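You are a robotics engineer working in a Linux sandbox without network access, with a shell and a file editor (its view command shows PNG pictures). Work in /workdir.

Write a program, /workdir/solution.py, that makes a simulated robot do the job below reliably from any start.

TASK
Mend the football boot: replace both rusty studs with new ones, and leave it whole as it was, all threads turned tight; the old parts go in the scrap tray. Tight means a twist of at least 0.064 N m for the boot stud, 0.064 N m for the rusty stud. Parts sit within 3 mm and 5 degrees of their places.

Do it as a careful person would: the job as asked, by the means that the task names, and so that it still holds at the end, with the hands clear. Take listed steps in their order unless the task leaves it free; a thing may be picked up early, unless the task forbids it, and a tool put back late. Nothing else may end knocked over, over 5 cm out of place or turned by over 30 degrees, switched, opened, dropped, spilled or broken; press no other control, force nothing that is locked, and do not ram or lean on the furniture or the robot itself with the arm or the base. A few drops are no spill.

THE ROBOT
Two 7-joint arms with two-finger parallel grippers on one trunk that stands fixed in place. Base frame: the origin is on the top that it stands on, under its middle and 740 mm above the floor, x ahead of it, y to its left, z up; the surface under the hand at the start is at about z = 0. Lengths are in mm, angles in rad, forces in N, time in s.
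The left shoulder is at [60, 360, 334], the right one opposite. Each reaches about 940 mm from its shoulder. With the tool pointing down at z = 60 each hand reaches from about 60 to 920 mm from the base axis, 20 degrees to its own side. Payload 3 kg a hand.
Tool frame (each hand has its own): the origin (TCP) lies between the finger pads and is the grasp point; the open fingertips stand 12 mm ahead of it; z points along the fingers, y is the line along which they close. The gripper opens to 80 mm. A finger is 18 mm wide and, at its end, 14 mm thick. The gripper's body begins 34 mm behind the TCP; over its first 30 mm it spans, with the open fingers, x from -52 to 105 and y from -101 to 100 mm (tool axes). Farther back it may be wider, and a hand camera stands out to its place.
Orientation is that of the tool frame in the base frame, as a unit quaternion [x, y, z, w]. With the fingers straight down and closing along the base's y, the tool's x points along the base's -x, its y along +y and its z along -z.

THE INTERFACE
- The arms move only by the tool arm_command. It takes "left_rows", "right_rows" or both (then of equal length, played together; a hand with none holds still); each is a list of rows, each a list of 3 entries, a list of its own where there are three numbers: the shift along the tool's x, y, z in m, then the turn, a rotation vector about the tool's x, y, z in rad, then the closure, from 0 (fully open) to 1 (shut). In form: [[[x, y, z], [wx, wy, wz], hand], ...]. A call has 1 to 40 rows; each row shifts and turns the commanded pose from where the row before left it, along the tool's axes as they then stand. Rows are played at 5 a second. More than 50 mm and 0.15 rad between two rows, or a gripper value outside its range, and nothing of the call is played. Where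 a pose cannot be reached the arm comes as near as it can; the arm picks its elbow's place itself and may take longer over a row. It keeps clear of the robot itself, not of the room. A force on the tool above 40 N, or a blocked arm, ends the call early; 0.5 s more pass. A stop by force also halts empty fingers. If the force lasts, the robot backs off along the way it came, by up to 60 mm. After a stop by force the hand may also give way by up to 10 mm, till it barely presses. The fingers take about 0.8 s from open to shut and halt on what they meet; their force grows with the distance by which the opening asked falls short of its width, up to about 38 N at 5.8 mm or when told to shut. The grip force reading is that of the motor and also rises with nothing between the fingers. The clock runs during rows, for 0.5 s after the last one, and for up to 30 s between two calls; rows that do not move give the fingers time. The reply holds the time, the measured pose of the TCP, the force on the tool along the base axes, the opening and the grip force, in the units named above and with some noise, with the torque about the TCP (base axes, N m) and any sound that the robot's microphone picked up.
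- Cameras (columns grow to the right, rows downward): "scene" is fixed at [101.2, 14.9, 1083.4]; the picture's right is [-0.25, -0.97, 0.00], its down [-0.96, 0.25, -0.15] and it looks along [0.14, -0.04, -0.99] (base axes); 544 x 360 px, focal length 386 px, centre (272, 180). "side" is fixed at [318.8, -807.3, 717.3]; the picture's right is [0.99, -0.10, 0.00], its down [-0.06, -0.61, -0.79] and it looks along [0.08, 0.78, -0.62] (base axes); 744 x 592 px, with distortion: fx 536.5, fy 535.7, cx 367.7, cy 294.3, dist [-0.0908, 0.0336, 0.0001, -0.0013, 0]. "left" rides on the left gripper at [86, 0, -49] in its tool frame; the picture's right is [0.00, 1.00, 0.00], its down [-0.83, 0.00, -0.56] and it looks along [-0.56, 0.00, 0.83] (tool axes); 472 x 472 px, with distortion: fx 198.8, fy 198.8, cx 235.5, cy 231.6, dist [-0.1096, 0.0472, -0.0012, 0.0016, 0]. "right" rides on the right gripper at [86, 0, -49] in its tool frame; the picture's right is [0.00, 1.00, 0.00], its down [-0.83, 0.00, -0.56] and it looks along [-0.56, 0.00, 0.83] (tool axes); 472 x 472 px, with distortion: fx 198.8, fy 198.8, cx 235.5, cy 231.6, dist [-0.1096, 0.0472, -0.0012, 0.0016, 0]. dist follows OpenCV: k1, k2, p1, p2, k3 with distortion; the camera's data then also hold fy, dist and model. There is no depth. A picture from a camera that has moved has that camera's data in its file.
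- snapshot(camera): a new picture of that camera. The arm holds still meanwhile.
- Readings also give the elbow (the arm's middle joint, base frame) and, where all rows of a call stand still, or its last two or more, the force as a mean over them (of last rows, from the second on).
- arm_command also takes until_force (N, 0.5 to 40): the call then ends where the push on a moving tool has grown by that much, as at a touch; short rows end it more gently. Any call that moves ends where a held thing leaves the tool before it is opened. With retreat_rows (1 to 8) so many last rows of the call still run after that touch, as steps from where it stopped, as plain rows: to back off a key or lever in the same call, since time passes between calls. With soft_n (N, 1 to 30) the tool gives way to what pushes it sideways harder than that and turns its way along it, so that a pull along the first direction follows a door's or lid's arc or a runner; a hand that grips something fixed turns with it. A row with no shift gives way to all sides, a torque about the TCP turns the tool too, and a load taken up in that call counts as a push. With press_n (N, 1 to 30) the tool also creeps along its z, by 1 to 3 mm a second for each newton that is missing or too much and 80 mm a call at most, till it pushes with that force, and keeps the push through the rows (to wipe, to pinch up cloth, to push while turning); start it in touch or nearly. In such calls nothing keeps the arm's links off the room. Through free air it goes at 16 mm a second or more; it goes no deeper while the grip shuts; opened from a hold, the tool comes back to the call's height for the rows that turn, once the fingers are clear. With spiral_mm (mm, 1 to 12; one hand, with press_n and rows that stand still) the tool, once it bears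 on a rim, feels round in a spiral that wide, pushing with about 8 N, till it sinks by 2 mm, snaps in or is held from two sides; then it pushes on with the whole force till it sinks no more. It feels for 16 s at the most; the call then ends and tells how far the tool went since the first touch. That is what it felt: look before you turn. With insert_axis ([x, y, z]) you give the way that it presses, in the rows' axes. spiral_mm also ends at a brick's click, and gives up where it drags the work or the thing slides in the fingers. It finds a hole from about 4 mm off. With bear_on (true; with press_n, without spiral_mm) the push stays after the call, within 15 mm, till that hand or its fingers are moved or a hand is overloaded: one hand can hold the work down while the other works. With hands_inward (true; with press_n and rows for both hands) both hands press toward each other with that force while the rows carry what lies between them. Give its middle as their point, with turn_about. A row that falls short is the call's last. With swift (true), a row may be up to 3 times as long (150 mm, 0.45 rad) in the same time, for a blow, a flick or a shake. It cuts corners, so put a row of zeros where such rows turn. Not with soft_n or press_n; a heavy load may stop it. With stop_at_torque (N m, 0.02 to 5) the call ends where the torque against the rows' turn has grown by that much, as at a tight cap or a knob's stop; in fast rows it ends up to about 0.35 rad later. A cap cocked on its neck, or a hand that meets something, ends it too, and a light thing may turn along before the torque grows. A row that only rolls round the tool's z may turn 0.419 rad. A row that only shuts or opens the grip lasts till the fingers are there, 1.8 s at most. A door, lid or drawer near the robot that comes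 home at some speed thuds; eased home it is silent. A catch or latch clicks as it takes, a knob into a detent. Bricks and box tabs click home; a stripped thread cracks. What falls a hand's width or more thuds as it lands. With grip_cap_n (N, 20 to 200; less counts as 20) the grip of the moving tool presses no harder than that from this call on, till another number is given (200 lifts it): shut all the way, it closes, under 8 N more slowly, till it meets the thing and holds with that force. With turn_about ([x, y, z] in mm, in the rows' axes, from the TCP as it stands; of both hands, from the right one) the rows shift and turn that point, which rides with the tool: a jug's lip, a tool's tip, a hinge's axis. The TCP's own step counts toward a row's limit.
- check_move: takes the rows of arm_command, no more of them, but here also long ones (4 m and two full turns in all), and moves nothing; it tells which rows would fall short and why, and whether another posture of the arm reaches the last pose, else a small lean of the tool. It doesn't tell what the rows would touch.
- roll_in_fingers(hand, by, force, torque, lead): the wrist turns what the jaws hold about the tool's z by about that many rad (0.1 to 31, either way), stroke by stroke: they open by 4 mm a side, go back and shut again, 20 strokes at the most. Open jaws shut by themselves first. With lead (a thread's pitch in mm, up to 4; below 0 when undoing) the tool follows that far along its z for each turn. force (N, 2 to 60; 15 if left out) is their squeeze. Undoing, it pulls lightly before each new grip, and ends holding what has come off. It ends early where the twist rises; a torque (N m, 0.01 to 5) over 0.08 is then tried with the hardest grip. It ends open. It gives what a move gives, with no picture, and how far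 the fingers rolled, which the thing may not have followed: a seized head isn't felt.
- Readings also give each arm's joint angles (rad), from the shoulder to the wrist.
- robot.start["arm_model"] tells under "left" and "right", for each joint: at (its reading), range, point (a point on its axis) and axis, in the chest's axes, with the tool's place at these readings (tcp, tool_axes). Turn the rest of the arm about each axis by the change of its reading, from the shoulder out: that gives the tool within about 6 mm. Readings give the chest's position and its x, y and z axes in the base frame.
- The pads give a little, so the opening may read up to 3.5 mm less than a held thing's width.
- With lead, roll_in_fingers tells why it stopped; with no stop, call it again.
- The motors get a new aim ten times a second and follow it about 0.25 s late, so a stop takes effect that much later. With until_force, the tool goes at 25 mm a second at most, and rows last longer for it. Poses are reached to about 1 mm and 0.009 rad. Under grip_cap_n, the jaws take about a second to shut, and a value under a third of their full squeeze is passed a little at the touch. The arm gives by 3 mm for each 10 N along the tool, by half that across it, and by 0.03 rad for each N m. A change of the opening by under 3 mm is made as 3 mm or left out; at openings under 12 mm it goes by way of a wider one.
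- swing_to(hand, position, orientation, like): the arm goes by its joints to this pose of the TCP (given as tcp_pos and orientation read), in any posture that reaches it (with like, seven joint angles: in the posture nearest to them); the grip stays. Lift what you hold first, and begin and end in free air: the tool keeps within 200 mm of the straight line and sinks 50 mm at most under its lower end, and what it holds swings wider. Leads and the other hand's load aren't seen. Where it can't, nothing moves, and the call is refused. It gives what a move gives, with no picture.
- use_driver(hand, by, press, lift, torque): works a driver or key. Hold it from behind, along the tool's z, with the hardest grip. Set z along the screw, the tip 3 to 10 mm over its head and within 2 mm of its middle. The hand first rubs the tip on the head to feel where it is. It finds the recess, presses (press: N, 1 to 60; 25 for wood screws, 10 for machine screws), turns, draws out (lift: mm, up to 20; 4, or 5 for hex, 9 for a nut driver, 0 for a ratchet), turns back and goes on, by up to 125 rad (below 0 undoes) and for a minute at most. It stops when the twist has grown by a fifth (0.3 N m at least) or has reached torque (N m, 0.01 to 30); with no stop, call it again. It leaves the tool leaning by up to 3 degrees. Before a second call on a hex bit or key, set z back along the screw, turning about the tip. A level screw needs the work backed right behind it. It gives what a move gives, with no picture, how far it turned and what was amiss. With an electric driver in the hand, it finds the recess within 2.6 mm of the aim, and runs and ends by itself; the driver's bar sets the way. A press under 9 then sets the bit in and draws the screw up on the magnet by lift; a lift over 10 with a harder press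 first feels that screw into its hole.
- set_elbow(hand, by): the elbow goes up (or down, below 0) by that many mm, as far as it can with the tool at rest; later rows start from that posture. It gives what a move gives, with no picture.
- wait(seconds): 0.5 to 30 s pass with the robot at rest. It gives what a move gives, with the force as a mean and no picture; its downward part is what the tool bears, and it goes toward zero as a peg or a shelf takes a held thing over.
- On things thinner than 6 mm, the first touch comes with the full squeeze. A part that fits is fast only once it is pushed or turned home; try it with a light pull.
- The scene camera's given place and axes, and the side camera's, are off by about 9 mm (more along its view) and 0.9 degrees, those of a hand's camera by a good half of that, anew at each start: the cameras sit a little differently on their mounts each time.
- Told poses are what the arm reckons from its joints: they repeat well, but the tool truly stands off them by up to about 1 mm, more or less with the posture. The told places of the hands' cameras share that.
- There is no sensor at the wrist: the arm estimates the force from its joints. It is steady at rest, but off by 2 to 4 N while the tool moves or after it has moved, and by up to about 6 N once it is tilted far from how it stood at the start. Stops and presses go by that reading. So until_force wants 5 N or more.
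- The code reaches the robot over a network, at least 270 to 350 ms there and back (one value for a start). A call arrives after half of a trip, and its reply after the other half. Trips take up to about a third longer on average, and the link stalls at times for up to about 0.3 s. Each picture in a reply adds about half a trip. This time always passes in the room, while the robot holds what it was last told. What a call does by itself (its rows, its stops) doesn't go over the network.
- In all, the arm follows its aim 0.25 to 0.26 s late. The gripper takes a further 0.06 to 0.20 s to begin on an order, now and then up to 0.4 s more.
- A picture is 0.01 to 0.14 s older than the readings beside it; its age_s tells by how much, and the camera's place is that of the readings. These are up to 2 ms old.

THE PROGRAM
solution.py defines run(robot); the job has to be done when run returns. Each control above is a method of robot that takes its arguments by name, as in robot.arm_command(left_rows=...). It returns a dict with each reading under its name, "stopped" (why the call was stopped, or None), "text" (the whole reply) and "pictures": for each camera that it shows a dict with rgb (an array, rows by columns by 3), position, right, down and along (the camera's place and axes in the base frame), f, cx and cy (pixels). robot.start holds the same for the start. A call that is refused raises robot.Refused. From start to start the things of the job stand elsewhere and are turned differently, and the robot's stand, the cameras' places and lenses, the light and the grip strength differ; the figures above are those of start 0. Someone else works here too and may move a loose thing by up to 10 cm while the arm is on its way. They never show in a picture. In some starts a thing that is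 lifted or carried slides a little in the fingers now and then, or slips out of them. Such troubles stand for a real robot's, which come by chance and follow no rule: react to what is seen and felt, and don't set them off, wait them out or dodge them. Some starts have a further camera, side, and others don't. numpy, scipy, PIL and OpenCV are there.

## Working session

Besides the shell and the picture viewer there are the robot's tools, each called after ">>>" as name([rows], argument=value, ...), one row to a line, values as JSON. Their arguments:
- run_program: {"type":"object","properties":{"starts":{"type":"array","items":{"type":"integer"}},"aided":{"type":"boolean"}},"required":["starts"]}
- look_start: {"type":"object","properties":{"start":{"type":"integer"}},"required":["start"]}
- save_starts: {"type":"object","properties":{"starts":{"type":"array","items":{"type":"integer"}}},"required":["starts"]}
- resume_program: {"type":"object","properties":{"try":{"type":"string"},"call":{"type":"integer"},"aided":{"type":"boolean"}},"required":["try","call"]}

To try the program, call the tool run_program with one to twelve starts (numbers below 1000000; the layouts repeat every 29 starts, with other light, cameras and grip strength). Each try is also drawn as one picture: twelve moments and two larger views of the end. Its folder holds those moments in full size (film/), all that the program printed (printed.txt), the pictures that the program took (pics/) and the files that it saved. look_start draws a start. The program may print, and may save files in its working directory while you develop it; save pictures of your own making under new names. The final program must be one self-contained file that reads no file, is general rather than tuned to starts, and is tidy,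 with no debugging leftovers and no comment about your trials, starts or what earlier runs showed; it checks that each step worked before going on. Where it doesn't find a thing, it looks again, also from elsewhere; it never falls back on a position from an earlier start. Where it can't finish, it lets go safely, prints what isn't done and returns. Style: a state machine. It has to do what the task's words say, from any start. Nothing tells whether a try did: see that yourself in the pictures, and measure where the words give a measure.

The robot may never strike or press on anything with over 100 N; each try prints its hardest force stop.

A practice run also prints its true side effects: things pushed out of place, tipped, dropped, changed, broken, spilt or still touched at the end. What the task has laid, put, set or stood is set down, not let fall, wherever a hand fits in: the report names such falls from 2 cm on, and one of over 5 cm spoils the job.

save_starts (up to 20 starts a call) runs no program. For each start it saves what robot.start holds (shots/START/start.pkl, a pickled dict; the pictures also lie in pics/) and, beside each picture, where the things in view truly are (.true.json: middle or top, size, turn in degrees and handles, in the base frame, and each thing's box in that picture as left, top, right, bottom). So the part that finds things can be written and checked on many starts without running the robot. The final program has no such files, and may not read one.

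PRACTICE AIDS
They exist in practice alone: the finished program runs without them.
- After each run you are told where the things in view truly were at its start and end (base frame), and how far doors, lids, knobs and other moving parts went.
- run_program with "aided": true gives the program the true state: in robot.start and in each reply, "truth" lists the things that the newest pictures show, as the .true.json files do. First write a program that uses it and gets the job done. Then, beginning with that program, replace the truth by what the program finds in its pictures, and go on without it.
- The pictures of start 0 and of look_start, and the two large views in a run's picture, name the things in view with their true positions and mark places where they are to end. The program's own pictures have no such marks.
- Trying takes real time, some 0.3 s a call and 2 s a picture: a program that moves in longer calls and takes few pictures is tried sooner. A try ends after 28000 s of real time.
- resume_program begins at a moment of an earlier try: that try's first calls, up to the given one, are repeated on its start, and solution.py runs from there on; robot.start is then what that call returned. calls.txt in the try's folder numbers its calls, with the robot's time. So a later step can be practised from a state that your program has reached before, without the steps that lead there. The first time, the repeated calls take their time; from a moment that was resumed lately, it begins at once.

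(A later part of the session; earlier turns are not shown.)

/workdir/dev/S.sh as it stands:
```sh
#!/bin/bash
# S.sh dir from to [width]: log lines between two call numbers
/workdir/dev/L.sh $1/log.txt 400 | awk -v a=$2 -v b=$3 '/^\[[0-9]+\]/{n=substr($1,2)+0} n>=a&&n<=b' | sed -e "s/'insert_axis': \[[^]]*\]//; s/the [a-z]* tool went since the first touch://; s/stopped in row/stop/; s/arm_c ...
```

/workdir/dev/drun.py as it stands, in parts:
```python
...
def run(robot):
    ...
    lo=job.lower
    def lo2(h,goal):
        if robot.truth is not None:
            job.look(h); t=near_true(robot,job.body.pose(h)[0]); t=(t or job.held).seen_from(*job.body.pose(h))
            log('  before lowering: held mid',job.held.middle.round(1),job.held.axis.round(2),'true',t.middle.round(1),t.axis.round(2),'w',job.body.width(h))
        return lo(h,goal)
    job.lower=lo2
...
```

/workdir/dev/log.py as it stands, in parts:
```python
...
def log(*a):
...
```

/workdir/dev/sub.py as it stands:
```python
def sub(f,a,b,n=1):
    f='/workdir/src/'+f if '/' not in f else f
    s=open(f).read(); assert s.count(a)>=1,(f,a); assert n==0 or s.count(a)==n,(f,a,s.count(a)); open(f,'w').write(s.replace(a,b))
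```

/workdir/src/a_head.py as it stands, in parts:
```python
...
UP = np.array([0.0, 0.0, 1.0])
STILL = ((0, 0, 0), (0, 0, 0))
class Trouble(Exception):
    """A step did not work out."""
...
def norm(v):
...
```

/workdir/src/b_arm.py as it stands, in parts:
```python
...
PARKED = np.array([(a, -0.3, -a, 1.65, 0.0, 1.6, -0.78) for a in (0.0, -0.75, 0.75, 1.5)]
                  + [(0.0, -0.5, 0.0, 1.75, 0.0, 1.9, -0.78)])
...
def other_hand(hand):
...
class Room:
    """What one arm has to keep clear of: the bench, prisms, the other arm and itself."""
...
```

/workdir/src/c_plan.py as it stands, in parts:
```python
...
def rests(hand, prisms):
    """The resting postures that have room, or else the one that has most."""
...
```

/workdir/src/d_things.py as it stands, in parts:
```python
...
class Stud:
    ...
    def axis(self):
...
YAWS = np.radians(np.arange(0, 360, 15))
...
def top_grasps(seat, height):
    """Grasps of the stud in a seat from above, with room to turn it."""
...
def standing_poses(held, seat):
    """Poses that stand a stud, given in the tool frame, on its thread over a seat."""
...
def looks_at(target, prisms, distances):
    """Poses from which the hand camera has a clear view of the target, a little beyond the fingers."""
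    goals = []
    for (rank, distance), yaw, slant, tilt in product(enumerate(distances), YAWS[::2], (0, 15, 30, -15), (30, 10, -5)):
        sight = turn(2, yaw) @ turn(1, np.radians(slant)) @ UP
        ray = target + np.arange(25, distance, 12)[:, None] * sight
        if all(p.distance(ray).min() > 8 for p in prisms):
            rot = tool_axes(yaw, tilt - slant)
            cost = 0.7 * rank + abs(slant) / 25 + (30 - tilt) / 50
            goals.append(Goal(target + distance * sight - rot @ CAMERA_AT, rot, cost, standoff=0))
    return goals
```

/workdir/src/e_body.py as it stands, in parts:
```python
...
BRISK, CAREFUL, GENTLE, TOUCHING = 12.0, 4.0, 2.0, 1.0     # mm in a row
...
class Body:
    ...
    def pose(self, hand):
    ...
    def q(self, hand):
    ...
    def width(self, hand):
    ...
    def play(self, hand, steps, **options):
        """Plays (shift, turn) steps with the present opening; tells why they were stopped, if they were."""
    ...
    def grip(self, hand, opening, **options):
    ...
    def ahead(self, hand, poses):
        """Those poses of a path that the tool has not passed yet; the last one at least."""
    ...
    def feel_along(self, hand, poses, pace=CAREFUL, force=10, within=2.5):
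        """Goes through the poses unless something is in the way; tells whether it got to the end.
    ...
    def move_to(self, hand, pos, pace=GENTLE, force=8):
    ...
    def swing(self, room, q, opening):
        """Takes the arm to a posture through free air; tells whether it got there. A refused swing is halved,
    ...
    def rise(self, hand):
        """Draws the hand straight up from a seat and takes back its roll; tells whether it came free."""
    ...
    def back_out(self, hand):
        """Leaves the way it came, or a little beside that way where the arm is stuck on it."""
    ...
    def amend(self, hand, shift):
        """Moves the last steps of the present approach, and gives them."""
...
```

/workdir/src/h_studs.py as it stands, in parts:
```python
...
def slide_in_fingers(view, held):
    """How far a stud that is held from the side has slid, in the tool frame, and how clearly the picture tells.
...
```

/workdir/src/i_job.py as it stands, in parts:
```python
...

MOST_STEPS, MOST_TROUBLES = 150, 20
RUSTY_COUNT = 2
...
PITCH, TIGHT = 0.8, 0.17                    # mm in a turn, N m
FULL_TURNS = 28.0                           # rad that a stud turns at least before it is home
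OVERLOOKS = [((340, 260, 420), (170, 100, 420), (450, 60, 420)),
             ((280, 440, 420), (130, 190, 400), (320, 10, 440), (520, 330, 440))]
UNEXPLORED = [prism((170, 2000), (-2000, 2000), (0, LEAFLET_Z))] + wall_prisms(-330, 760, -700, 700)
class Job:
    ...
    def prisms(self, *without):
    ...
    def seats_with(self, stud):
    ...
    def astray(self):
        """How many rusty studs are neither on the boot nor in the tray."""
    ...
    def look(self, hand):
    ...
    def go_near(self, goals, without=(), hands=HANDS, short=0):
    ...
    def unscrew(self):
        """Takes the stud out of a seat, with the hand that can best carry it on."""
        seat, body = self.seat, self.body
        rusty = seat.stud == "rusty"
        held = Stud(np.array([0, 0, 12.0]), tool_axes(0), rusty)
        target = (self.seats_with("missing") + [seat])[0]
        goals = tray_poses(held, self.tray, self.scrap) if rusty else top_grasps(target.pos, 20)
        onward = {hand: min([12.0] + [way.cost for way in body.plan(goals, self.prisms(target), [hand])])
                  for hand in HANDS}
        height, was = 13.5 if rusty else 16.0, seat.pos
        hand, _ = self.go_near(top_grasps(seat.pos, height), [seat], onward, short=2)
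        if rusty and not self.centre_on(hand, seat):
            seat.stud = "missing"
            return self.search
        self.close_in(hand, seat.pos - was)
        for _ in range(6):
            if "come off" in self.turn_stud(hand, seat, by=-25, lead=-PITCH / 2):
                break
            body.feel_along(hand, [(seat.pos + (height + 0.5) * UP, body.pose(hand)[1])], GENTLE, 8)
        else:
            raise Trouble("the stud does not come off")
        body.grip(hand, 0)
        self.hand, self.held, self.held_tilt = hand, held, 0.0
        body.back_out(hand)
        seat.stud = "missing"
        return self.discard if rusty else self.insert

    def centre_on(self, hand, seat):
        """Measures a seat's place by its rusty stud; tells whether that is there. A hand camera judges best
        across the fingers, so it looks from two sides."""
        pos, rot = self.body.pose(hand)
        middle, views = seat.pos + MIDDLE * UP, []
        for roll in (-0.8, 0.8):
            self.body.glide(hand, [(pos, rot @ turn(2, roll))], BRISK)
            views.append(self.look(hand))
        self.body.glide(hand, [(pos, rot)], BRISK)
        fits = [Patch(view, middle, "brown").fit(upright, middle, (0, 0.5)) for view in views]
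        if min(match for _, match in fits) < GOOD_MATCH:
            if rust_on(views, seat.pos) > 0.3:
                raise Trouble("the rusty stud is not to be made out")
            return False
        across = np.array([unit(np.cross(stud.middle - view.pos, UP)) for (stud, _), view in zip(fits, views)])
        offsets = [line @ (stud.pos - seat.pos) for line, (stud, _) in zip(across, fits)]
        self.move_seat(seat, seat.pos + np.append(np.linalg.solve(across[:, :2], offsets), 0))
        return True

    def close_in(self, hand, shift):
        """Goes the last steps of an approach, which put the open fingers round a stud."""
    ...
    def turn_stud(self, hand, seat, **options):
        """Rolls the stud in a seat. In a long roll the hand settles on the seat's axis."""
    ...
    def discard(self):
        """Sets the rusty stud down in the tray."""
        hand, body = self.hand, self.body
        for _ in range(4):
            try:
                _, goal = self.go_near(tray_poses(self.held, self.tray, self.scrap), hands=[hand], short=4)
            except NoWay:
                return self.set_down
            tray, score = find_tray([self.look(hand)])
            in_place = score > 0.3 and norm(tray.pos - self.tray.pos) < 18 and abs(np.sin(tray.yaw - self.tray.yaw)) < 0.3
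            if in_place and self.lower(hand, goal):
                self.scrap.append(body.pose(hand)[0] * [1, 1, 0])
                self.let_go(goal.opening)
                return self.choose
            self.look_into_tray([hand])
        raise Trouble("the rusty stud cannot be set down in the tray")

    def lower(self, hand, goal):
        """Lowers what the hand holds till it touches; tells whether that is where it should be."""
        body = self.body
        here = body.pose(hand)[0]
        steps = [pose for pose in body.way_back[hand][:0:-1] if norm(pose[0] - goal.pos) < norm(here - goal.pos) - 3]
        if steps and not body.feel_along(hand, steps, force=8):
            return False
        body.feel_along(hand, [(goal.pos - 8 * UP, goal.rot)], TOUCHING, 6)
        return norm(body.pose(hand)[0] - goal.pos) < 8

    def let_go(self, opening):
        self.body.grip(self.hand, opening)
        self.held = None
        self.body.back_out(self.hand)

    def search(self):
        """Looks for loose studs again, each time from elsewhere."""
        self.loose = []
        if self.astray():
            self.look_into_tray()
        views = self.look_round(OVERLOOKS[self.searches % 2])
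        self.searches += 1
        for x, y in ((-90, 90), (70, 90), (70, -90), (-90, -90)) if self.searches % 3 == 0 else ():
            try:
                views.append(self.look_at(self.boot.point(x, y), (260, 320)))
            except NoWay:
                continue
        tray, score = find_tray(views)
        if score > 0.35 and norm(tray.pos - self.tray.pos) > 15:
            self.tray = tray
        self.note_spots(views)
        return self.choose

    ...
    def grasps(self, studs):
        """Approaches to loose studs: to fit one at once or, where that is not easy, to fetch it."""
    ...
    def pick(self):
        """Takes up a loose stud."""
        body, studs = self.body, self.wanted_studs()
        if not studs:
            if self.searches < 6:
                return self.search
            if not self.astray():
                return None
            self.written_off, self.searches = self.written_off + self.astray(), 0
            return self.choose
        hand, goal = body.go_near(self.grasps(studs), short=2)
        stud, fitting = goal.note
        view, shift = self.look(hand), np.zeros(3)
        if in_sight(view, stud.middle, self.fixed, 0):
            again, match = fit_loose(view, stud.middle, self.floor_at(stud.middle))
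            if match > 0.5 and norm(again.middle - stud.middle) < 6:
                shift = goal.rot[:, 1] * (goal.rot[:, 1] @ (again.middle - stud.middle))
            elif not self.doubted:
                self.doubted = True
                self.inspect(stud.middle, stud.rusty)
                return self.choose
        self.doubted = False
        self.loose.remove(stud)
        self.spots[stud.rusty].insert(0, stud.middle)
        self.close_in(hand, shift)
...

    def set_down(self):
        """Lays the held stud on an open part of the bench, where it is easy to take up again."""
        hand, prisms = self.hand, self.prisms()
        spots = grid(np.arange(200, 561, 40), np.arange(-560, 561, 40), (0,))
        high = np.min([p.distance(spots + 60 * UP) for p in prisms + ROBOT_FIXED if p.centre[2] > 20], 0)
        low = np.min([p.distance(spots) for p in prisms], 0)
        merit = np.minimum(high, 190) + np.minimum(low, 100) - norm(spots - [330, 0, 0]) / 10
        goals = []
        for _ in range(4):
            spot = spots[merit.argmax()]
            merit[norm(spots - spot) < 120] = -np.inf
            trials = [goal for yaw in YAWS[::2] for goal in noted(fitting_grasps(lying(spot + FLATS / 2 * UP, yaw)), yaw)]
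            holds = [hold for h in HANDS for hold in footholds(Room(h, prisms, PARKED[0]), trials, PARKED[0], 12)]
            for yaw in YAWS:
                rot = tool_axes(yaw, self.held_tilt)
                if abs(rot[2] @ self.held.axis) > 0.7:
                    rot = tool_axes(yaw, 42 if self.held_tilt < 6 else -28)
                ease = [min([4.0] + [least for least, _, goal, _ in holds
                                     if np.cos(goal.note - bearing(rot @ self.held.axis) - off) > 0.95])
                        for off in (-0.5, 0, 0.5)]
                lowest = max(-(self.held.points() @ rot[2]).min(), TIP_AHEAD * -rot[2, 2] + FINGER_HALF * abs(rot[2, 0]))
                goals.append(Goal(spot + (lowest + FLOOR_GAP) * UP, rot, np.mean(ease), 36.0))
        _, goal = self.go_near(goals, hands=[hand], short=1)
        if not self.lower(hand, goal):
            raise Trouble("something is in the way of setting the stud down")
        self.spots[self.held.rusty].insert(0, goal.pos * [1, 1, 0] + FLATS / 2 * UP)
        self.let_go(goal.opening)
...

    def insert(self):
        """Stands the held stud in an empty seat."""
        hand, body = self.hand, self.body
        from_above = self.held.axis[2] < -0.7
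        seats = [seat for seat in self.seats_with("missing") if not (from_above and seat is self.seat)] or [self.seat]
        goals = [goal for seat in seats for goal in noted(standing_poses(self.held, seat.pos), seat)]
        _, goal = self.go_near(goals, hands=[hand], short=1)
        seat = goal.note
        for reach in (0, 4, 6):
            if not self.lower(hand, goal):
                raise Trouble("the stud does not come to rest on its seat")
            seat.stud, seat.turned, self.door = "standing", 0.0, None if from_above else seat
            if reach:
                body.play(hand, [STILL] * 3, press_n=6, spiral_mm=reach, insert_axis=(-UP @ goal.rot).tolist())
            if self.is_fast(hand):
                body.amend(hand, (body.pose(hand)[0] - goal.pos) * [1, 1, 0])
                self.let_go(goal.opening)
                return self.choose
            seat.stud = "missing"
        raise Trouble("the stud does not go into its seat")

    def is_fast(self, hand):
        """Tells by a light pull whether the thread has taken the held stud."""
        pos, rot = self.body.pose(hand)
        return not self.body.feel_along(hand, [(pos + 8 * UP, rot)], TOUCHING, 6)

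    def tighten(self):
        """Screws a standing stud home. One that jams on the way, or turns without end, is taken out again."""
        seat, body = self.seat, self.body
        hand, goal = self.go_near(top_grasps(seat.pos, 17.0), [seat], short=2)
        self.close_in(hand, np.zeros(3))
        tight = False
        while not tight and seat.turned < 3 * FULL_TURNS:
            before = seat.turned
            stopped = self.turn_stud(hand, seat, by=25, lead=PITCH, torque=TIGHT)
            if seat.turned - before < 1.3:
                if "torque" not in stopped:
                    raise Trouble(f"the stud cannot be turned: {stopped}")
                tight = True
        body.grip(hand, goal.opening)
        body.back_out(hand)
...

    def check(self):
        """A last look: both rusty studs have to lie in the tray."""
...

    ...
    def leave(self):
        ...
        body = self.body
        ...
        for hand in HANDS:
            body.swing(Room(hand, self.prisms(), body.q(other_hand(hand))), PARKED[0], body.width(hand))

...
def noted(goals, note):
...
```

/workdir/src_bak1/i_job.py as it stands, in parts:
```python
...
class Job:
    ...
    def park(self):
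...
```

```bash
cd /workdir && export OMP_NUM_THREADS=1 && python3 - <<'E'
exec(open('/workdir/dev/sub.py').read())
J='i_job.py'
sub(J,'''FULL_TURNS = 28.0                           # rad that a stud turns at least before it is home
''','''FULL_TURNS = 28.0                           # rad that a stud turns at least before it is home
GRIP_HEIGHT, TRAVEL = 14.5, 4.3             # the TCP over the seat of a tight stud; how much higher a loose one stands
''')
s=open('src/'+J).read()
a=s.index('        height, was = 13.5'); b=s.index('    def centre_on')
s=s[:a]+'''        height, was = GRIP_HEIGHT + (0 if rusty else 1.5), seat.pos
        hand, goal = self.go_near(top_grasps(seat.pos, height), [seat], onward, short=2)
        if rusty and not self.centre_on(hand, seat):
            seat.stud = "missing"
            return self.search
        self.close_in(hand, seat.pos - was)
        for _ in range(6):
            if "come off" in self.turn_stud(hand, seat, by=-25, lead=-PITCH / 2):
                body.grip(hand, 0)
                if body.rise(hand):
                    break
                body.grip(hand, goal.opening)
            body.move_to(hand, seat.pos + (height + 0.5) * UP)
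        else:
            raise Trouble("the stud does not come off")
        self.hand, self.held, self.held_tilt, seat.stud = hand, held, 0.0, "missing"
        body.back_out(hand)
        return self.discard if rusty else self.insert

'''+s[b:]
s=s.replace('''            if in_place and self.lower(hand, goal):''','''            if in_place and self.lower(hand, goal, 14):''')
a=s.index('    def lower(self'); b=s.index('    def let_go')
s=s[:a]+'''    def lower(self, hand, goal, within):
        """Lowers what the hand holds till it touches; tells whether that is where it should be."""
        body = self.body
        if body.feel_along(hand, body.ahead(hand, body.way_back[hand][:0:-1]), GENTLE, 8):
            body.feel_along(hand, [(goal.pos - 8 * UP, goal.rot)], TOUCHING, 6)
        return norm(body.pose(hand)[0] - goal.pos) < within

'''+s[b:]
s=s.replace('''        _, goal = self.go_near(goals, hands=[hand], short=1)
        if not self.lower(hand, goal):
            raise Trouble("something is in the way of setting''','''        _, goal = self.go_near(goals, hands=[hand], short=2)
        if not self.lower(hand, goal, 22):
            raise Trouble("something is in the way of setting''')
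a=s.index('    def insert(self'); b=s.index('    def check(self')
s=s[:a]+'''    def insert(self):
        """Stands the held stud in an empty seat, allowing for how it has slid in the fingers."""
        hand, held = self.hand, self.held
        from_above = held.axis[2] < -0.7
        seats = [seat for seat in self.seats_with("missing") if not (from_above and seat is self.seat)] or [self.seat]
        for _ in range(3):
            goals = [goal for seat in seats for goal in noted(standing_poses(held, seat.pos), seat)]
            _, goal = self.go_near(goals, hands=[hand], short=2)
            seat = goal.note
            slide, clearness = (0 * UP, 0) if from_above else slide_in_fingers(self.look(hand), held)
            if clearness > 0.25:
                held.pos, goal.pos = held.pos + slide, goal.pos - goal.rot @ slide
                if norm(slide) > 3.5:
                    continue
                self.body.amend(hand, -goal.rot @ slide)
            if self.lower(hand, goal, 6):
                seat.stud, seat.turned, self.door = "standing", 0.0, None if from_above else seat
                if self.feel_in(hand, goal):
                    self.let_go(goal.opening)
                    return self.choose
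                seat.stud = "missing"
        raise Trouble("the stud does not go into its seat")

    def feel_in(self, hand, goal):
        """Feels for the hole with the stud's thread; tells whether it has sunk in, or holds against a light pull."""
        body = self.body
        felt = body.play(hand, [STILL] * 3, press_n=6, spiral_mm=5, insert_axis=(-UP @ goal.rot).tolist()) or ""
        here = body.pose(hand)[0]
        body.amend(hand, (here - goal.pos) * [1, 1, 0])
        return "sank" in felt and here[2] > goal.pos[2] - 6 or not body.move_to(hand, here + 8 * UP, TOUCHING, 6)

    def tighten(self):
        """Screws a standing stud home. One that jams on the way, or turns without end, is taken out again."""
        seat, body = self.seat, self.body

        def height():
            return GRIP_HEIGHT + max(TRAVEL - seat.turned * PITCH / (2 * np.pi), 0)

        hand, goal = self.go_near(top_grasps(seat.pos, height()), [seat], short=2)
        self.close_in(hand, np.zeros(3))
        tight = False
        while not tight and seat.turned < 3 * FULL_TURNS:
            before = seat.turned
            stopped = self.turn_stud(hand, seat, by=25, lead=PITCH, torque=TIGHT)
            if seat.turned - before < 1.3:
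                if "torque" not in stopped:
                    raise Trouble(f"the stud cannot be turned: {stopped}")
                tight = True
            body.grip(hand, goal.opening)
            body.move_to(hand, seat.pos + height() * UP)
        body.back_out(hand)
        if not tight or seat.turned < FULL_TURNS:
            return self.unscrew
        seat.stud = "good"
        return self.choose

'''+s[b:]
s=s.replace('''            body.swing(Room(hand, self.prisms(), body.q(other_hand(hand))), PARKED[0], body.width(hand))''','''            body.park(hand, self.prisms(), rests(hand, self.prisms())[0])''')
open('src/'+J,'w').write(s)
sub('dev/drun.py','''    def lo2(h,goal):''','''    def lo2(h,goal,w):''')
sub('dev/drun.py','return lo(h,goal)','return lo(h,goal,w)')
E
dev/S.sh runs/035_start77 160 230 220 | grep -E "roll|##|TROUBLE|seat|u8" | head -40
```

```text
## choose call 160 t773
## unscrew call 160 t773
[166] t791 r 15 u8 -> [275.5, -74.3, 158.8] w 26.7 F [-0.8, 1.7, 2.2] 
[167] t810 roll_ r  {'by': -25, 'lead': -0.4} -> [275.7, -74.4, 165.0] w 15.4 F [-1.6, 1.8, 0.1]  fingers rolled: -4.014 strokes: 3 stopped: it has come off its thread and is still held
  seat missing [275.5 -74.4 143.2] turned -4.0
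## insert call 176 t863
## choose call 187 t886
## tighten call 187 t886
[192] t896 r 15 u8 -> [226.4, 107.9, 159.9] w 27.0 F [-0.7, 2.0, 1.5] 
[193] t959 roll_ r  {'by': 25, 'lead': 0.8, 'torque': 0.17} -> [225.8, 108.3, 156.6] w 27.3 F [-0.4, -0.2, 0.9]  fingers rolled: 19.373 strokes: 7
[194] t1007 roll_ r  {'by': 25, 'lead': 0.8, 'torque': 0.17} -> [226.0, 108.4, 154.9] w 25.5 F [-1.2, 0.9, 2.0]  fingers rolled: 6.109 strokes: 5 stopped: the twist at the wrist rose to the torque asked for
[195] t1033 roll_ r  {'by': 25, 'lead': 0.8, 'torque': 0.17} -> [225.9, 107.9, 164.3] w 79.5 F [0.1, 1.9, 1.2]  stopped: FORCE; the commanded pose is now the measured one fingers rolled: 0.0 strokes: 1
TROUBLE the stud cannot be turned: FORCE; the commanded pose is now the measured one
## recover call 195 t1033
## choose call 196 t1041
## tighten call 196 t1041
[202] t1054 r 15 u8 -> [226.0, 107.5, 160.0] w 26.1 F [-0.7, 0.1, 1.7] 
[203] t1109 roll_ r  {'by': 25, 'lead': 0.8, 'torque': 0.17} -> [226.0, 108.4, 157.1] w 27.3 F [-0.7, 1.8, 0.0]  fingers rolled: 12.252 strokes: 7 stopped: the twist at the wrist rose to the torque asked for
[204] t1142 roll_ r  {'by': 25, 'lead': 0.8, 'torque': 0.17} -> [225.7, 108.5, 156.7] w 25.5 F [-0.6, 1.3, 0.8]  fingers rolled: 1.815 strokes: 5 stopped: the twist at the wrist rose to the torque asked for
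[205] t1176 roll_ r  {'by': 25, 'lead': 0.8, 'torque': 0.17} -> [225.7, 108.0, 155.9] w 25.8 F [0.4, 1.6, 0.5]  fingers rolled: 3.124 strokes: 5 stopped: the twist at the wrist rose to the torque asked for
[206] t1209 roll_ r  {'by': 25, 'lead': 0.8, 'torque': 0.17} -> [226.4, 108.3, 155.9] w 26.1 F [-0.3, 2.6, -0.1]  fingers rolled: 1.763 strokes: 5 stopped: the twist at the wrist rose to the torque asked for
[207] t1240 roll_ r  {'by': 25, 'lead': 0.8, 'torque': 0.17} -> [225.2, 108.2, 155.3] w 18.3 F [-1.1, 1.6, 0.8]  fingers rolled: 3.84 strokes: 2 stopped: the grip shut on nothing
[208] t1242 roll_ r  {'by': 25, 'lead': 0.8, 'torque': 0.17} -> [225.1, 108.2, 155.3] w 18.3 F [-1.3, 2.0, 0.7]  fingers rolled: 0.0 strokes: 0 stopped: the jaws are shut, and hold nothing
TROUBLE the stud cannot be turned: the jaws are shut, and hold nothing
## recover call 208 t1242
## choose call 210 t1252
## tighten call 210 t1252
[215] t1263 r 15 u8 -> [225.5, 107.8, 160.3] w 26.1 F [-1.0, 1.5, 0.9] 
[216] t1296 roll_ r  {'by': 25, 'lead': 0.8, 'torque': 0.17} -> [226.3, 108.0, 160.1] w 27.0 F [-0.9, 2.7, -0.2]  fingers rolled: 1.78 strokes: 5 stopped: the twist at the wrist rose to the torque asked for
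[217] t1319 roll_ r  {'by': 25, 'lead': 0.8, 'torque': 0.17} -> [226.0, 107.9, 159.3] w 24.9 F [-0.2, 0.0, 1.8]  fingers rolled: 1.1 strokes: 4 stopped: the twist at the wrist rose to the torque asked for
  seat good [226.  107.9 143.2] turned 51.2
## choose call 223 t1356
## pick call 223 t1356
```

```bash
cd /workdir && python3 - <<'E'
import glob,re
for d in sorted(glob.glob('runs/03[3-5]_start*')):
    out=[]
    for l in open(d+'/log.txt'):
        if l.startswith('## tighten'): out.append('|')
        if "'torque'" in l:
            m=re.search(r'-> \[[^,]*, [^,]*, ([^\]]*)\].*rolled: (\S+) strokes: (\d+)',l)
            out.append('%.1f%s@%.0f'%(float(m.group(2)),'T' if 'torque asked' in l else 'X' if 'stopped' in l else '',float(m.group(1))-143.2))
    if out: print(d[5:],' '.join(out))
E
```

```text
034_start33 | | | | | | | |
034_start57 | 19.4@15 15.5@12 3.2T@12 3.0T@11 0.0T@11
035_start59 | 19.2@15 18.0X@12 0.0T@12
035_start62 | 19.4@14 19.0@12 0.0T@12 | 18.0@14 18.7@14 0.7T@12
035_start64 | 19.2@14 9.4X@12 0.0X@12 | | | | | | |
035_start67 | 19.4@14 11.3@12 5.8T@12 0.0T@11
035_start77 | 19.4@13 6.1T@12 0.0X@21 | 12.3T@14 1.8T@14 3.1T@13 1.8T@13 3.8X@12 0.0X@12 | 1.8T@17 1.1T@16 | 18.3@13 16.4@13 2.4T@14 16.8@17 3.2T@18 1.1T@18
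035_start83 | 19.2@14 12.6X@12 0.0X@12 | 5.8T@16 0.0T@16 | 18.9@15 15.7@15 3.2T@15 2.1T@16 0.0T@15
```

```bash
cd /workdir && export OMP_NUM_THREADS=1 && python3 - <<'E'
exec(open('/workdir/dev/sub.py').read())
J='i_job.py'
sub('d_things.py','''    for (rank, distance), yaw, slant, tilt in product(enumerate(distances), YAWS[::2], (0, 15, 30, -15), (30, 10, -5)):
''','''    slants = (0, 15, 30, 45, -15, -45)
    for (rank, distance), yaw, slant, tilt in product(enumerate(distances), YAWS[::2], slants, (30, 10, -5)):
''')
sub(J,'''        for x, y in ((-90, 90), (70, 90), (70, -90), (-90, -90)) if self.searches % 3 == 0 else ():
''','''        for x, y in ((-100, 0), (-90, 90), (70, 90), (70, -90), (-90, -90)) if self.searches > 1 else ():
''')
sub(J,'''        hand, goal = body.go_near(self.grasps(studs), short=2)
''','''        try:
            hand, goal = body.go_near(self.grasps(studs), short=2)
        except NoWay:
            if self.searches >= MOST_SEARCHES:
                return self.give_up
            return self.search
''')
sub(J,'''        if not studs:
            if self.searches < 6:
                return self.search
            if not self.astray():
                return None
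            self.written_off, self.searches = self.written_off + self.astray(), 0
            return self.choose
        try:
            hand, goal = body.go_near(self.grasps(studs), short=2)
        except NoWay:
            if self.searches >= MOST_SEARCHES:
                return self.give_up
            return self.search
''','''        try:
            hand, goal = body.go_near(self.grasps(studs), short=2)
        except NoWay:
            return self.search if self.searches < MOST_SEARCHES else self.give_up
''')
sub(J,'''    def set_down(self):''','''    def give_up(self):
        """Goes on without a rusty stud that is not to be had. Without a new one the work ends."""
        if not self.astray():
            return None
        self.written_off, self.searches = self.written_off + self.astray(), 0
        return self.choose

    def set_down(self):''')
sub(J,'MOST_STEPS, MOST_TROUBLES = 150, 20','MOST_STEPS, MOST_TROUBLES, MOST_SEARCHES = 150, 20, 6')
E
dev/b.sh src/[a-y]_*.py dev/log.py dev/drun.py; (timeout 500 python3 tmp/feas.py 3 12 16 2 21 &) ; cat tmp/feas2.py | head -30; sleep 200
```

```text
1792 solution.py
import sys; args=sys.argv[1:]; sys.argv=sys.argv[:1]
exec(open('/workdir/tmp/feas.py').read())
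top=Stud(np.array([0,0,14.]),tool_axes(0))
s0=lying(np.array([0,0,8.]),0); g=fitting_grasps(s0)[0]; side=s0.seen_from(g.pos,g.rot)
def c(A): return '%.1f'%A[0].cost if A else ' - '
for i in map(int,args):
    boot,tray,leaf,studs,pr=world(i); t0=time.time(); o=''
    o+=' tray '+' '.join(c(ways_to(tray_poses(top,tray,[]),pr(),[h],Q)) for h in HANDS)
    for k in (0,5):
        seat=boot.point(*SEATS[k],SEAT_Z); P=pr([k])+[post(seat,10,SEAT_Z)]
        o+=' | top%d '%k+' '.join(c(ways_to(top_grasps(seat,14),P,[h],Q)) for h in HANDS)
        o+=' ins '+' '.join(c(ways_to(standing_poses(side,seat),P,[h],Q)) for h in HANDS)
    print(i,o,'t%.0f'%(time.time()-t0),flush=True)
3 look 140 fit NONE fetch NONE | look 140 fit NONE fetch r c1.6 y-145 t33 o28 n10 t7
12 look 140 fit NONE fetch l c3.3 y-50 t-34 o30 n14 | look 140 fit NONE fetch r c6.1 y169 t-25 o29 n15 t42
16 look 140 fit NONE fetch r c7.0 y156 t-32 o29 n13 | look 140 fit NONE fetch r c2.4 y13 t-33 o29 n14 t20
2 look 140 fit NONE fetch r c6.6 y169 t-6 o36 n12 | look 140 fit NONE fetch r c7.3 y-34 t45 o42 n17 t27
21 look 140 fit NONE fetch r c4.7 y-41 t-4 o36 n6 | look 180 fit NONE fetch l c9.8 y-163 t-10 o60 n12 t16
```

```bash
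cd /workdir && export OMP_NUM_THREADS=1 && (nohup python3 tmp/feas.py 0 1 4 5 6 7 8 9 10 11 13 14 15 17 18 19 20 22 23 24 25 26 27 28 > tmp/fa.txt 2>&1 &)
```

```text
(no output)
```

>>> run_program(starts=[59,60,63,64,67,70,71,74,79,62], aided=true)

```text
start 59: the program ran to its end; ended at 1390 s after 273 calls; force stops 1, the hardest at 40 N; side effects: none; picture: runs/036_start59/film.png
truly, at the start (base frame, mm): boot stud middle [216.0, 158.0, 150.0], turned -90.0 degrees; boot stud middle [152.0, -180.0, 8.0], turned 86.0 degrees; boot stud middle [226.0, 32.0, 150.0], turned -90.0 degrees; boot stud middle [165.0, 32.0, 150.0], turned -90.0 degrees; boot stud middle [117.0, -65.0, 8.0], turned -156.0 degrees; boot stud middle [166.0, -24.0, 150.0], turned -90.0 degrees; rusty stud middle [176.0, 158.0, 150.0], turned -90.0 degrees; rusty stud middle [226.0, -24.0, 150.0], turned -90.0 degrees; scrap top [265.0, 351.0, 4.0], turned -85.0 degrees; leaflet middle [492.0, -68.0, 133.0], turned -86.0 degrees
truly, at the end (base frame, mm): boot stud middle [216.0, 158.0, 150.0], turned -90.0 degrees; boot stud middle [176.0, 158.0, 150.0], turned -70.0 degrees; boot stud middle [226.0, 32.0, 150.0], turned -90.0 degrees; boot stud middle [165.0, 32.0, 150.0], turned -90.0 degrees; boot stud middle [226.0, -24.0, 150.0], turned -144.0 degrees; boot stud middle [166.0, -24.0, 150.0], turned -90.0 degrees; rusty stud middle [271.0, 316.0, 17.0], turned -180.0 degrees; rusty stud middle [268.0, 346.0, 17.0], turned 0.0 degrees; scrap top [265.0, 353.0, 4.0], turned -85.0 degrees
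undone [] states 28

start 60: the program ran to its end; ended at 1940 s after 433 calls; force stops 0; side effects: none; picture: runs/036_start60/film.png
truly, at the start (base frame, mm): boot stud middle [266.0, 308.0, 150.0], turned -90.0 degrees; boot stud middle [149.0, 166.0, 8.0], turned -177.0 degrees; boot stud middle [276.0, 182.0, 150.0], turned -90.0 degrees; boot stud middle [215.0, 182.0, 150.0], turned -90.0 degrees; boot stud middle [165.0, 123.0, 8.0], turned 46.0 degrees; boot stud middle [216.0, 126.0, 150.0], turned -90.0 degrees; rusty stud middle [226.0, 308.0, 150.0], turned -90.0 degrees; rusty stud middle [276.0, 126.0, 150.0], turned -90.0 degrees; scrap top [369.0, 430.0, 4.0], turned -73.0 degrees; leaflet middle [592.0, 144.0, 133.0], turned -89.0 degrees; scrap tray middle [369.0, 430.0, 14.0], turned -73.0 degrees
truly, at the end (base frame, mm): boot stud middle [266.0, 308.0, 150.0], turned -90.0 degrees; boot stud middle [226.0, 308.0, 150.0], turned 91.0 degrees; boot stud middle [276.0, 182.0, 150.0], turned -90.0 degrees; boot stud middle [215.0, 182.0, 150.0], turned -90.0 degrees; boot stud middle [276.0, 126.0, 150.0], turned -40.0 degrees; boot stud middle [216.0, 126.0, 150.0], turned -90.0 degrees; rusty stud middle [380.0, 387.0, 12.0], turned 153.0 degrees; rusty stud middle [378.0, 434.0, 12.0], turned -74.0 degrees; scrap top [369.0, 431.0, 4.0], turned -73.0 degrees
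TROUBLE insert 253 the left hand has lost its stud
undone [] states 44

start 63: the program ran to its end; ended at 2173 s after 671 calls; force stops 0; side effects: none; picture: runs/036_start63/film.png
truly, at the start (base frame, mm): boot stud middle [266.0, 108.0, 150.0], turned -90.0 degrees; boot stud middle [125.0, -35.0, 8.0], turned -9.0 degrees; boot stud middle [276.0, -18.0, 150.0], turned -90.0 degrees; boot stud middle [215.0, -18.0, 150.0], turned -90.0 degrees; boot stud middle [138.0, -112.0, 8.0], turned 34.0 degrees; boot stud middle [216.0, -74.0, 150.0], turned -90.0 degrees; rusty stud middle [226.0, 108.0, 150.0], turned -90.0 degrees; rusty stud middle [276.0, -74.0, 150.0], turned -90.0 degrees; scrap top [248.0, 274.0, 4.0], turned -76.0 degrees; leaflet middle [568.0, 136.0, 133.0], turned -104.0 degrees
truly, at the end (base frame, mm): boot stud middle [266.0, 108.0, 150.0], turned -90.0 degrees; boot stud middle [276.0, -74.0, 154.0], turned -119.0 degrees; boot stud middle [276.0, -18.0, 150.0], turned -90.0 degrees; boot stud middle [215.0, -18.0, 150.0], turned -90.0 degrees; boot stud middle [226.0, 108.0, 150.0], turned -107.0 degrees; boot stud middle [216.0, -74.0, 150.0], turned -90.0 degrees; rusty stud middle [256.0, 244.0, 17.0], turned -180.0 degrees; rusty stud middle [243.0, 300.0, 17.0], turned -60.0 degrees; scrap top [248.0, 277.0, 4.0], turned -76.0 degrees
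TROUBLE set_down 116 the left hand has lost its stud
TROUBLE insert 287 the right hand has lost its stud
undone ['a seat of the boot has no stud'] states 52

start 64: the program ran to its end; ended at 1051 s after 204 calls; force stops 0; side effects: none; picture: runs/036_start64/film.png
truly, at the start (base frame, mm): boot stud middle [216.0, 108.0, 150.0], turned -90.0 degrees; boot stud middle [247.0, 81.0, 20.0], turned 53.0 degrees; boot stud middle [226.0, -18.0, 150.0], turned -90.0 degrees; boot stud middle [165.0, -18.0, 150.0], turned -90.0 degrees; boot stud middle [364.0, -266.0, 8.0], turned 151.0 degrees; boot stud middle [166.0, -74.0, 150.0], turned -90.0 degrees; rusty stud middle [176.0, 108.0, 150.0], turned -90.0 degrees; rusty stud middle [226.0, -74.0, 150.0], turned -90.0 degrees; scrap top [350.0, 258.0, 4.0], turned -89.0 degrees; leaflet middle [528.0, 91.0, 133.0], turned -93.0 degrees; scrap tray middle [350.0, 258.0, 14.0], turned -89.0 degrees
truly, at the end (base frame, mm): boot stud middle [216.0, 108.0, 150.0], turned -90.0 degrees; boot stud middle [285.0, 101.0, 8.0], turned 65.0 degrees; boot stud middle [226.0, -18.0, 150.0], turned -90.0 degrees; boot stud middle [165.0, -18.0, 150.0], turned -90.0 degrees; boot stud middle [176.0, 108.0, 150.0], turned -81.0 degrees; boot stud middle [166.0, -74.0, 150.0], turned -90.0 degrees; rusty stud middle [354.0, 282.0, 17.0], turned -60.0 degrees; rusty stud middle [368.0, 251.0, 12.0], turned 109.0 degrees; scrap top [351.0, 260.0, 4.0], turned -89.0 degrees
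TROUBLE set_down 198 there is no way to get there
TROUBLE set_down 198 there is no way to get there
TROUBLE set_down 198 there is no way to get there
TROUBLE set_down 198 there is no way to get there
TROUBLE set_down 198 there is no way to get there
TROUBLE set_down 198 there is no way to get there
TROUBLE set_down 198 there is no way to get there
TROUBLE set_down 198 there is no way to get there
undone ['a seat of the boot has no stud'] states 36

start 67: the program ran to its end; ended at 1891 s after 498 calls; force stops 0; side effects: none; picture: runs/036_start67/film.png
truly, at the start (base frame, mm): boot stud middle [266.0, 108.0, 150.0], turned -90.0 degrees; boot stud middle [159.0, -42.0, 8.0], turned 169.0 degrees; boot stud middle [276.0, -18.0, 150.0], turned -90.0 degrees; boot stud middle [215.0, -18.0, 150.0], turned -90.0 degrees; boot stud middle [303.0, -192.0, 8.0], turned 124.0 degrees; boot stud middle [216.0, -74.0, 150.0], turned -90.0 degrees; rusty stud middle [226.0, 108.0, 150.0], turned -90.0 degrees; rusty stud middle [276.0, -74.0, 150.0], turned -90.0 degrees; scrap top [211.0, 280.0, 4.0], turned -122.0 degrees; leaflet middle [581.0, 38.0, 133.0], turned -77.0 degrees
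truly, at the end (base frame, mm): boot stud middle [266.0, 108.0, 150.0], turned -90.0 degrees; boot stud middle [226.0, 108.0, 150.0], turned -46.0 degrees; boot stud middle [276.0, -18.0, 150.0], turned -90.0 degrees; boot stud middle [215.0, -18.0, 150.0], turned -90.0 degrees; boot stud middle [276.0, -74.0, 150.0], turned -163.0 degrees; boot stud middle [216.0, -74.0, 150.0], turned -90.0 degrees; rusty stud middle [199.0, 254.0, 17.0], turned 180.0 degrees; rusty stud middle [215.0, 293.0, 12.0], turned -1.0 degrees; scrap top [211.0, 282.0, 4.0], turned -122.0 degrees
TROUBLE insert 156 the left hand has lost its stud
TROUBLE set_down 338 the right hand has lost its stud
undone [] states 56

start 70: the program ran to its end; ended at 1850 s after 363 calls; force stops 0; side effects: none; picture: runs/036_start70/film.png
truly, at the start (base frame, mm): boot stud middle [266.0, 8.0, 150.0], turned -90.0 degrees; boot stud middle [308.0, -210.0, 8.0], turned -141.0 degrees; boot stud middle [276.0, -118.0, 150.0], turned -90.0 degrees; boot stud middle [215.0, -118.0, 150.0], turned -90.0 degrees; boot stud middle [164.0, -155.0, 8.0], turned -105.0 degrees; boot stud middle [216.0, -174.0, 150.0], turned -90.0 degrees; rusty stud middle [226.0, 8.0, 150.0], turned -90.0 degrees; rusty stud middle [276.0, -174.0, 150.0], turned -90.0 degrees; scrap top [287.0, 218.0, 4.0], turned -127.0 degrees; leaflet middle [550.0, -189.0, 133.0], turned -92.0 degrees
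truly, at the end (base frame, mm): boot stud middle [266.0, 8.0, 150.0], turned -90.0 degrees; boot stud middle [226.0, 8.0, 150.0], turned -90.0 degrees; boot stud middle [276.0, -118.0, 150.0], turned -90.0 degrees; boot stud middle [215.0, -118.0, 150.0], turned -90.0 degrees; boot stud middle [276.0, -174.0, 150.0], turned -66.0 degrees; boot stud middle [216.0, -174.0, 150.0], turned -90.0 degrees; rusty stud middle [304.0, 238.0, 17.0], turned -60.0 degrees; rusty stud middle [271.0, 194.0, 17.0], turned -120.0 degrees; scrap top [287.0, 219.0, 4.0], turned -127.0 degrees
undone [] states 35

start 71: the program ran to its end; ended at 1462 s after 312 calls; force stops 0; side effects: none; picture: runs/036_start71/film.png
truly, at the start (base frame, mm): boot stud middle [266.0, 108.0, 150.0], turned -90.0 degrees; boot stud middle [240.0, -341.0, 8.0], turned 14.0 degrees; boot stud middle [276.0, -18.0, 150.0], turned -90.0 degrees; boot stud middle [215.0, -18.0, 150.0], turned -90.0 degrees; boot stud middle [141.0, -76.0, 8.0], turned -10.0 degrees; boot stud middle [216.0, -74.0, 150.0], turned -90.0 degrees; rusty stud middle [226.0, 108.0, 150.0], turned -90.0 degrees; rusty stud middle [276.0, -74.0, 150.0], turned -90.0 degrees; scrap top [262.0, 337.0, 4.0], turned -57.0 degrees; leaflet middle [599.0, 26.0, 133.0], turned -77.0 degrees
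truly, at the end (base frame, mm): boot stud middle [266.0, 108.0, 150.0], turned -90.0 degrees; boot stud middle [226.0, 108.0, 150.0], turned 14.0 degrees; boot stud middle [276.0, -18.0, 150.0], turned -90.0 degrees; boot stud middle [215.0, -18.0, 150.0], turned -90.0 degrees; boot stud middle [276.0, -74.0, 150.0], turned -174.0 degrees; boot stud middle [216.0, -74.0, 150.0], turned -90.0 degrees; rusty stud middle [248.0, 359.0, 17.0], turned -150.0 degrees; rusty stud middle [280.0, 313.0, 17.0], turned -60.0 degrees; scrap top [263.0, 339.0, 4.0], turned -57.0 degrees
undone [] states 32

start 74: the program ran to its end; ended at 1518 s after 319 calls; force stops 0; side effects: none; picture: runs/036_start74/film.png
truly, at the start (base frame, mm): boot stud middle [234.0, -108.0, 150.0], turned 90.0 degrees; boot stud middle [215.0, 144.0, 8.0], turned -112.0 degrees; boot stud middle [224.0, 18.0, 150.0], turned 90.0 degrees; boot stud middle [285.0, 18.0, 150.0], turned 90.0 degrees; boot stud middle [282.0, 166.0, 8.0], turned -86.0 degrees; boot stud middle [284.0, 74.0, 150.0], turned 90.0 degrees; rusty stud middle [274.0, -108.0, 150.0], turned 90.0 degrees; rusty stud middle [224.0, 74.0, 150.0], turned 90.0 degrees; scrap top [349.0, -211.0, 4.0], turned 15.0 degrees; scrap tray middle [349.0, -211.0, 14.0], turned 15.0 degrees
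truly, at the end (base frame, mm): boot stud middle [234.0, -108.0, 150.0], turned 90.0 degrees; boot stud middle [274.0, -108.0, 150.0], turned -100.0 degrees; boot stud middle [224.0, 18.0, 150.0], turned 90.0 degrees; boot stud middle [285.0, 18.0, 150.0], turned 90.0 degrees; boot stud middle [224.0, 74.0, 150.0], turned -33.0 degrees; boot stud middle [284.0, 74.0, 150.0], turned 90.0 degrees; rusty stud middle [333.0, -219.0, 12.0], turned 30.0 degrees; rusty stud middle [375.0, -203.0, 17.0], turned 30.0 degrees; scrap top [349.0, -211.0, 4.0], turned 15.0 degrees
undone [] states 30

start 79: the program ran to its end; ended at 2094 s after 460 calls; force stops 0; side effects: none; picture: runs/036_start79/film.png
truly, at the start (base frame, mm): boot stud middle [266.0, -92.0, 150.0], turned -90.0 degrees; boot stud middle [225.0, -484.0, 8.0], turned 138.0 degrees; boot stud middle [276.0, -218.0, 150.0], turned -90.0 degrees; boot stud middle [215.0, -218.0, 150.0], turned -90.0 degrees; boot stud middle [154.0, -189.0, 8.0], turned 165.0 degrees; boot stud middle [216.0, -274.0, 150.0], turned -90.0 degrees; rusty stud middle [226.0, -92.0, 150.0], turned -90.0 degrees; rusty stud middle [276.0, -274.0, 150.0], turned -90.0 degrees; scrap top [245.0, 68.0, 4.0], turned -78.0 degrees; leaflet middle [702.0, -319.0, 133.0], turned -85.0 degrees
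truly, at the end (base frame, mm): boot stud middle [266.0, -92.0, 150.0], turned -90.0 degrees; boot stud middle [226.0, -92.0, 150.0], turned 45.0 degrees; boot stud middle [276.0, -218.0, 150.0], turned -90.0 degrees; boot stud middle [215.0, -218.0, 150.0], turned -90.0 degrees; boot stud middle [276.0, -274.0, 150.0], turned 29.0 degrees; boot stud middle [216.0, -274.0, 150.0], turned -90.0 degrees; rusty stud middle [244.0, 84.0, 12.0], turned -9.0 degrees; rusty stud middle [249.0, 40.0, 17.0], turned -90.0 degrees; scrap top [245.0, 68.0, 4.0], turned -78.0 degrees
TROUBLE tighten 289 there is no stud between the fingers
undone [] states 44

start 62: the program ran to its end; ended at 1273 s after 273 calls; force stops 0; side effects: none; picture: runs/036_start62/film.png
truly, at the start (base frame, mm): boot stud middle [266.0, 208.0, 150.0], turned -90.0 degrees; boot stud middle [356.0, -88.0, 8.0], turned 96.0 degrees; boot stud middle [276.0, 82.0, 150.0], turned -90.0 degrees; boot stud middle [215.0, 82.0, 150.0], turned -90.0 degrees; boot stud middle [236.0, -204.0, 8.0], turned 48.0 degrees; boot stud middle [216.0, 26.0, 150.0], turned -90.0 degrees; rusty stud middle [226.0, 208.0, 150.0], turned -90.0 degrees; rusty stud middle [276.0, 26.0, 150.0], turned -90.0 degrees; scrap top [428.0, 312.0, 4.0], turned -100.0 degrees; leaflet middle [565.0, -23.0, 133.0], turned -100.0 degrees; scrap tray middle [428.0, 312.0, 14.0], turned -100.0 degrees
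truly, at the end (base frame, mm): boot stud middle [266.0, 208.0, 150.0], turned -90.0 degrees; boot stud middle [276.0, 26.0, 150.0], turned 153.0 degrees; boot stud middle [276.0, 82.0, 150.0], turned -90.0 degrees; boot stud middle [215.0, 82.0, 150.0], turned -90.0 degrees; boot stud middle [226.0, 208.0, 150.0], turned -16.0 degrees; boot stud middle [216.0, 26.0, 150.0], turned -90.0 degrees; rusty stud middle [422.0, 278.0, 17.0], turned 150.0 degrees; rusty stud middle [433.0, 335.0, 17.0], turned -150.0 degrees; scrap top [428.0, 314.0, 4.0], turned -100.0 degrees
undone [] states 29
```

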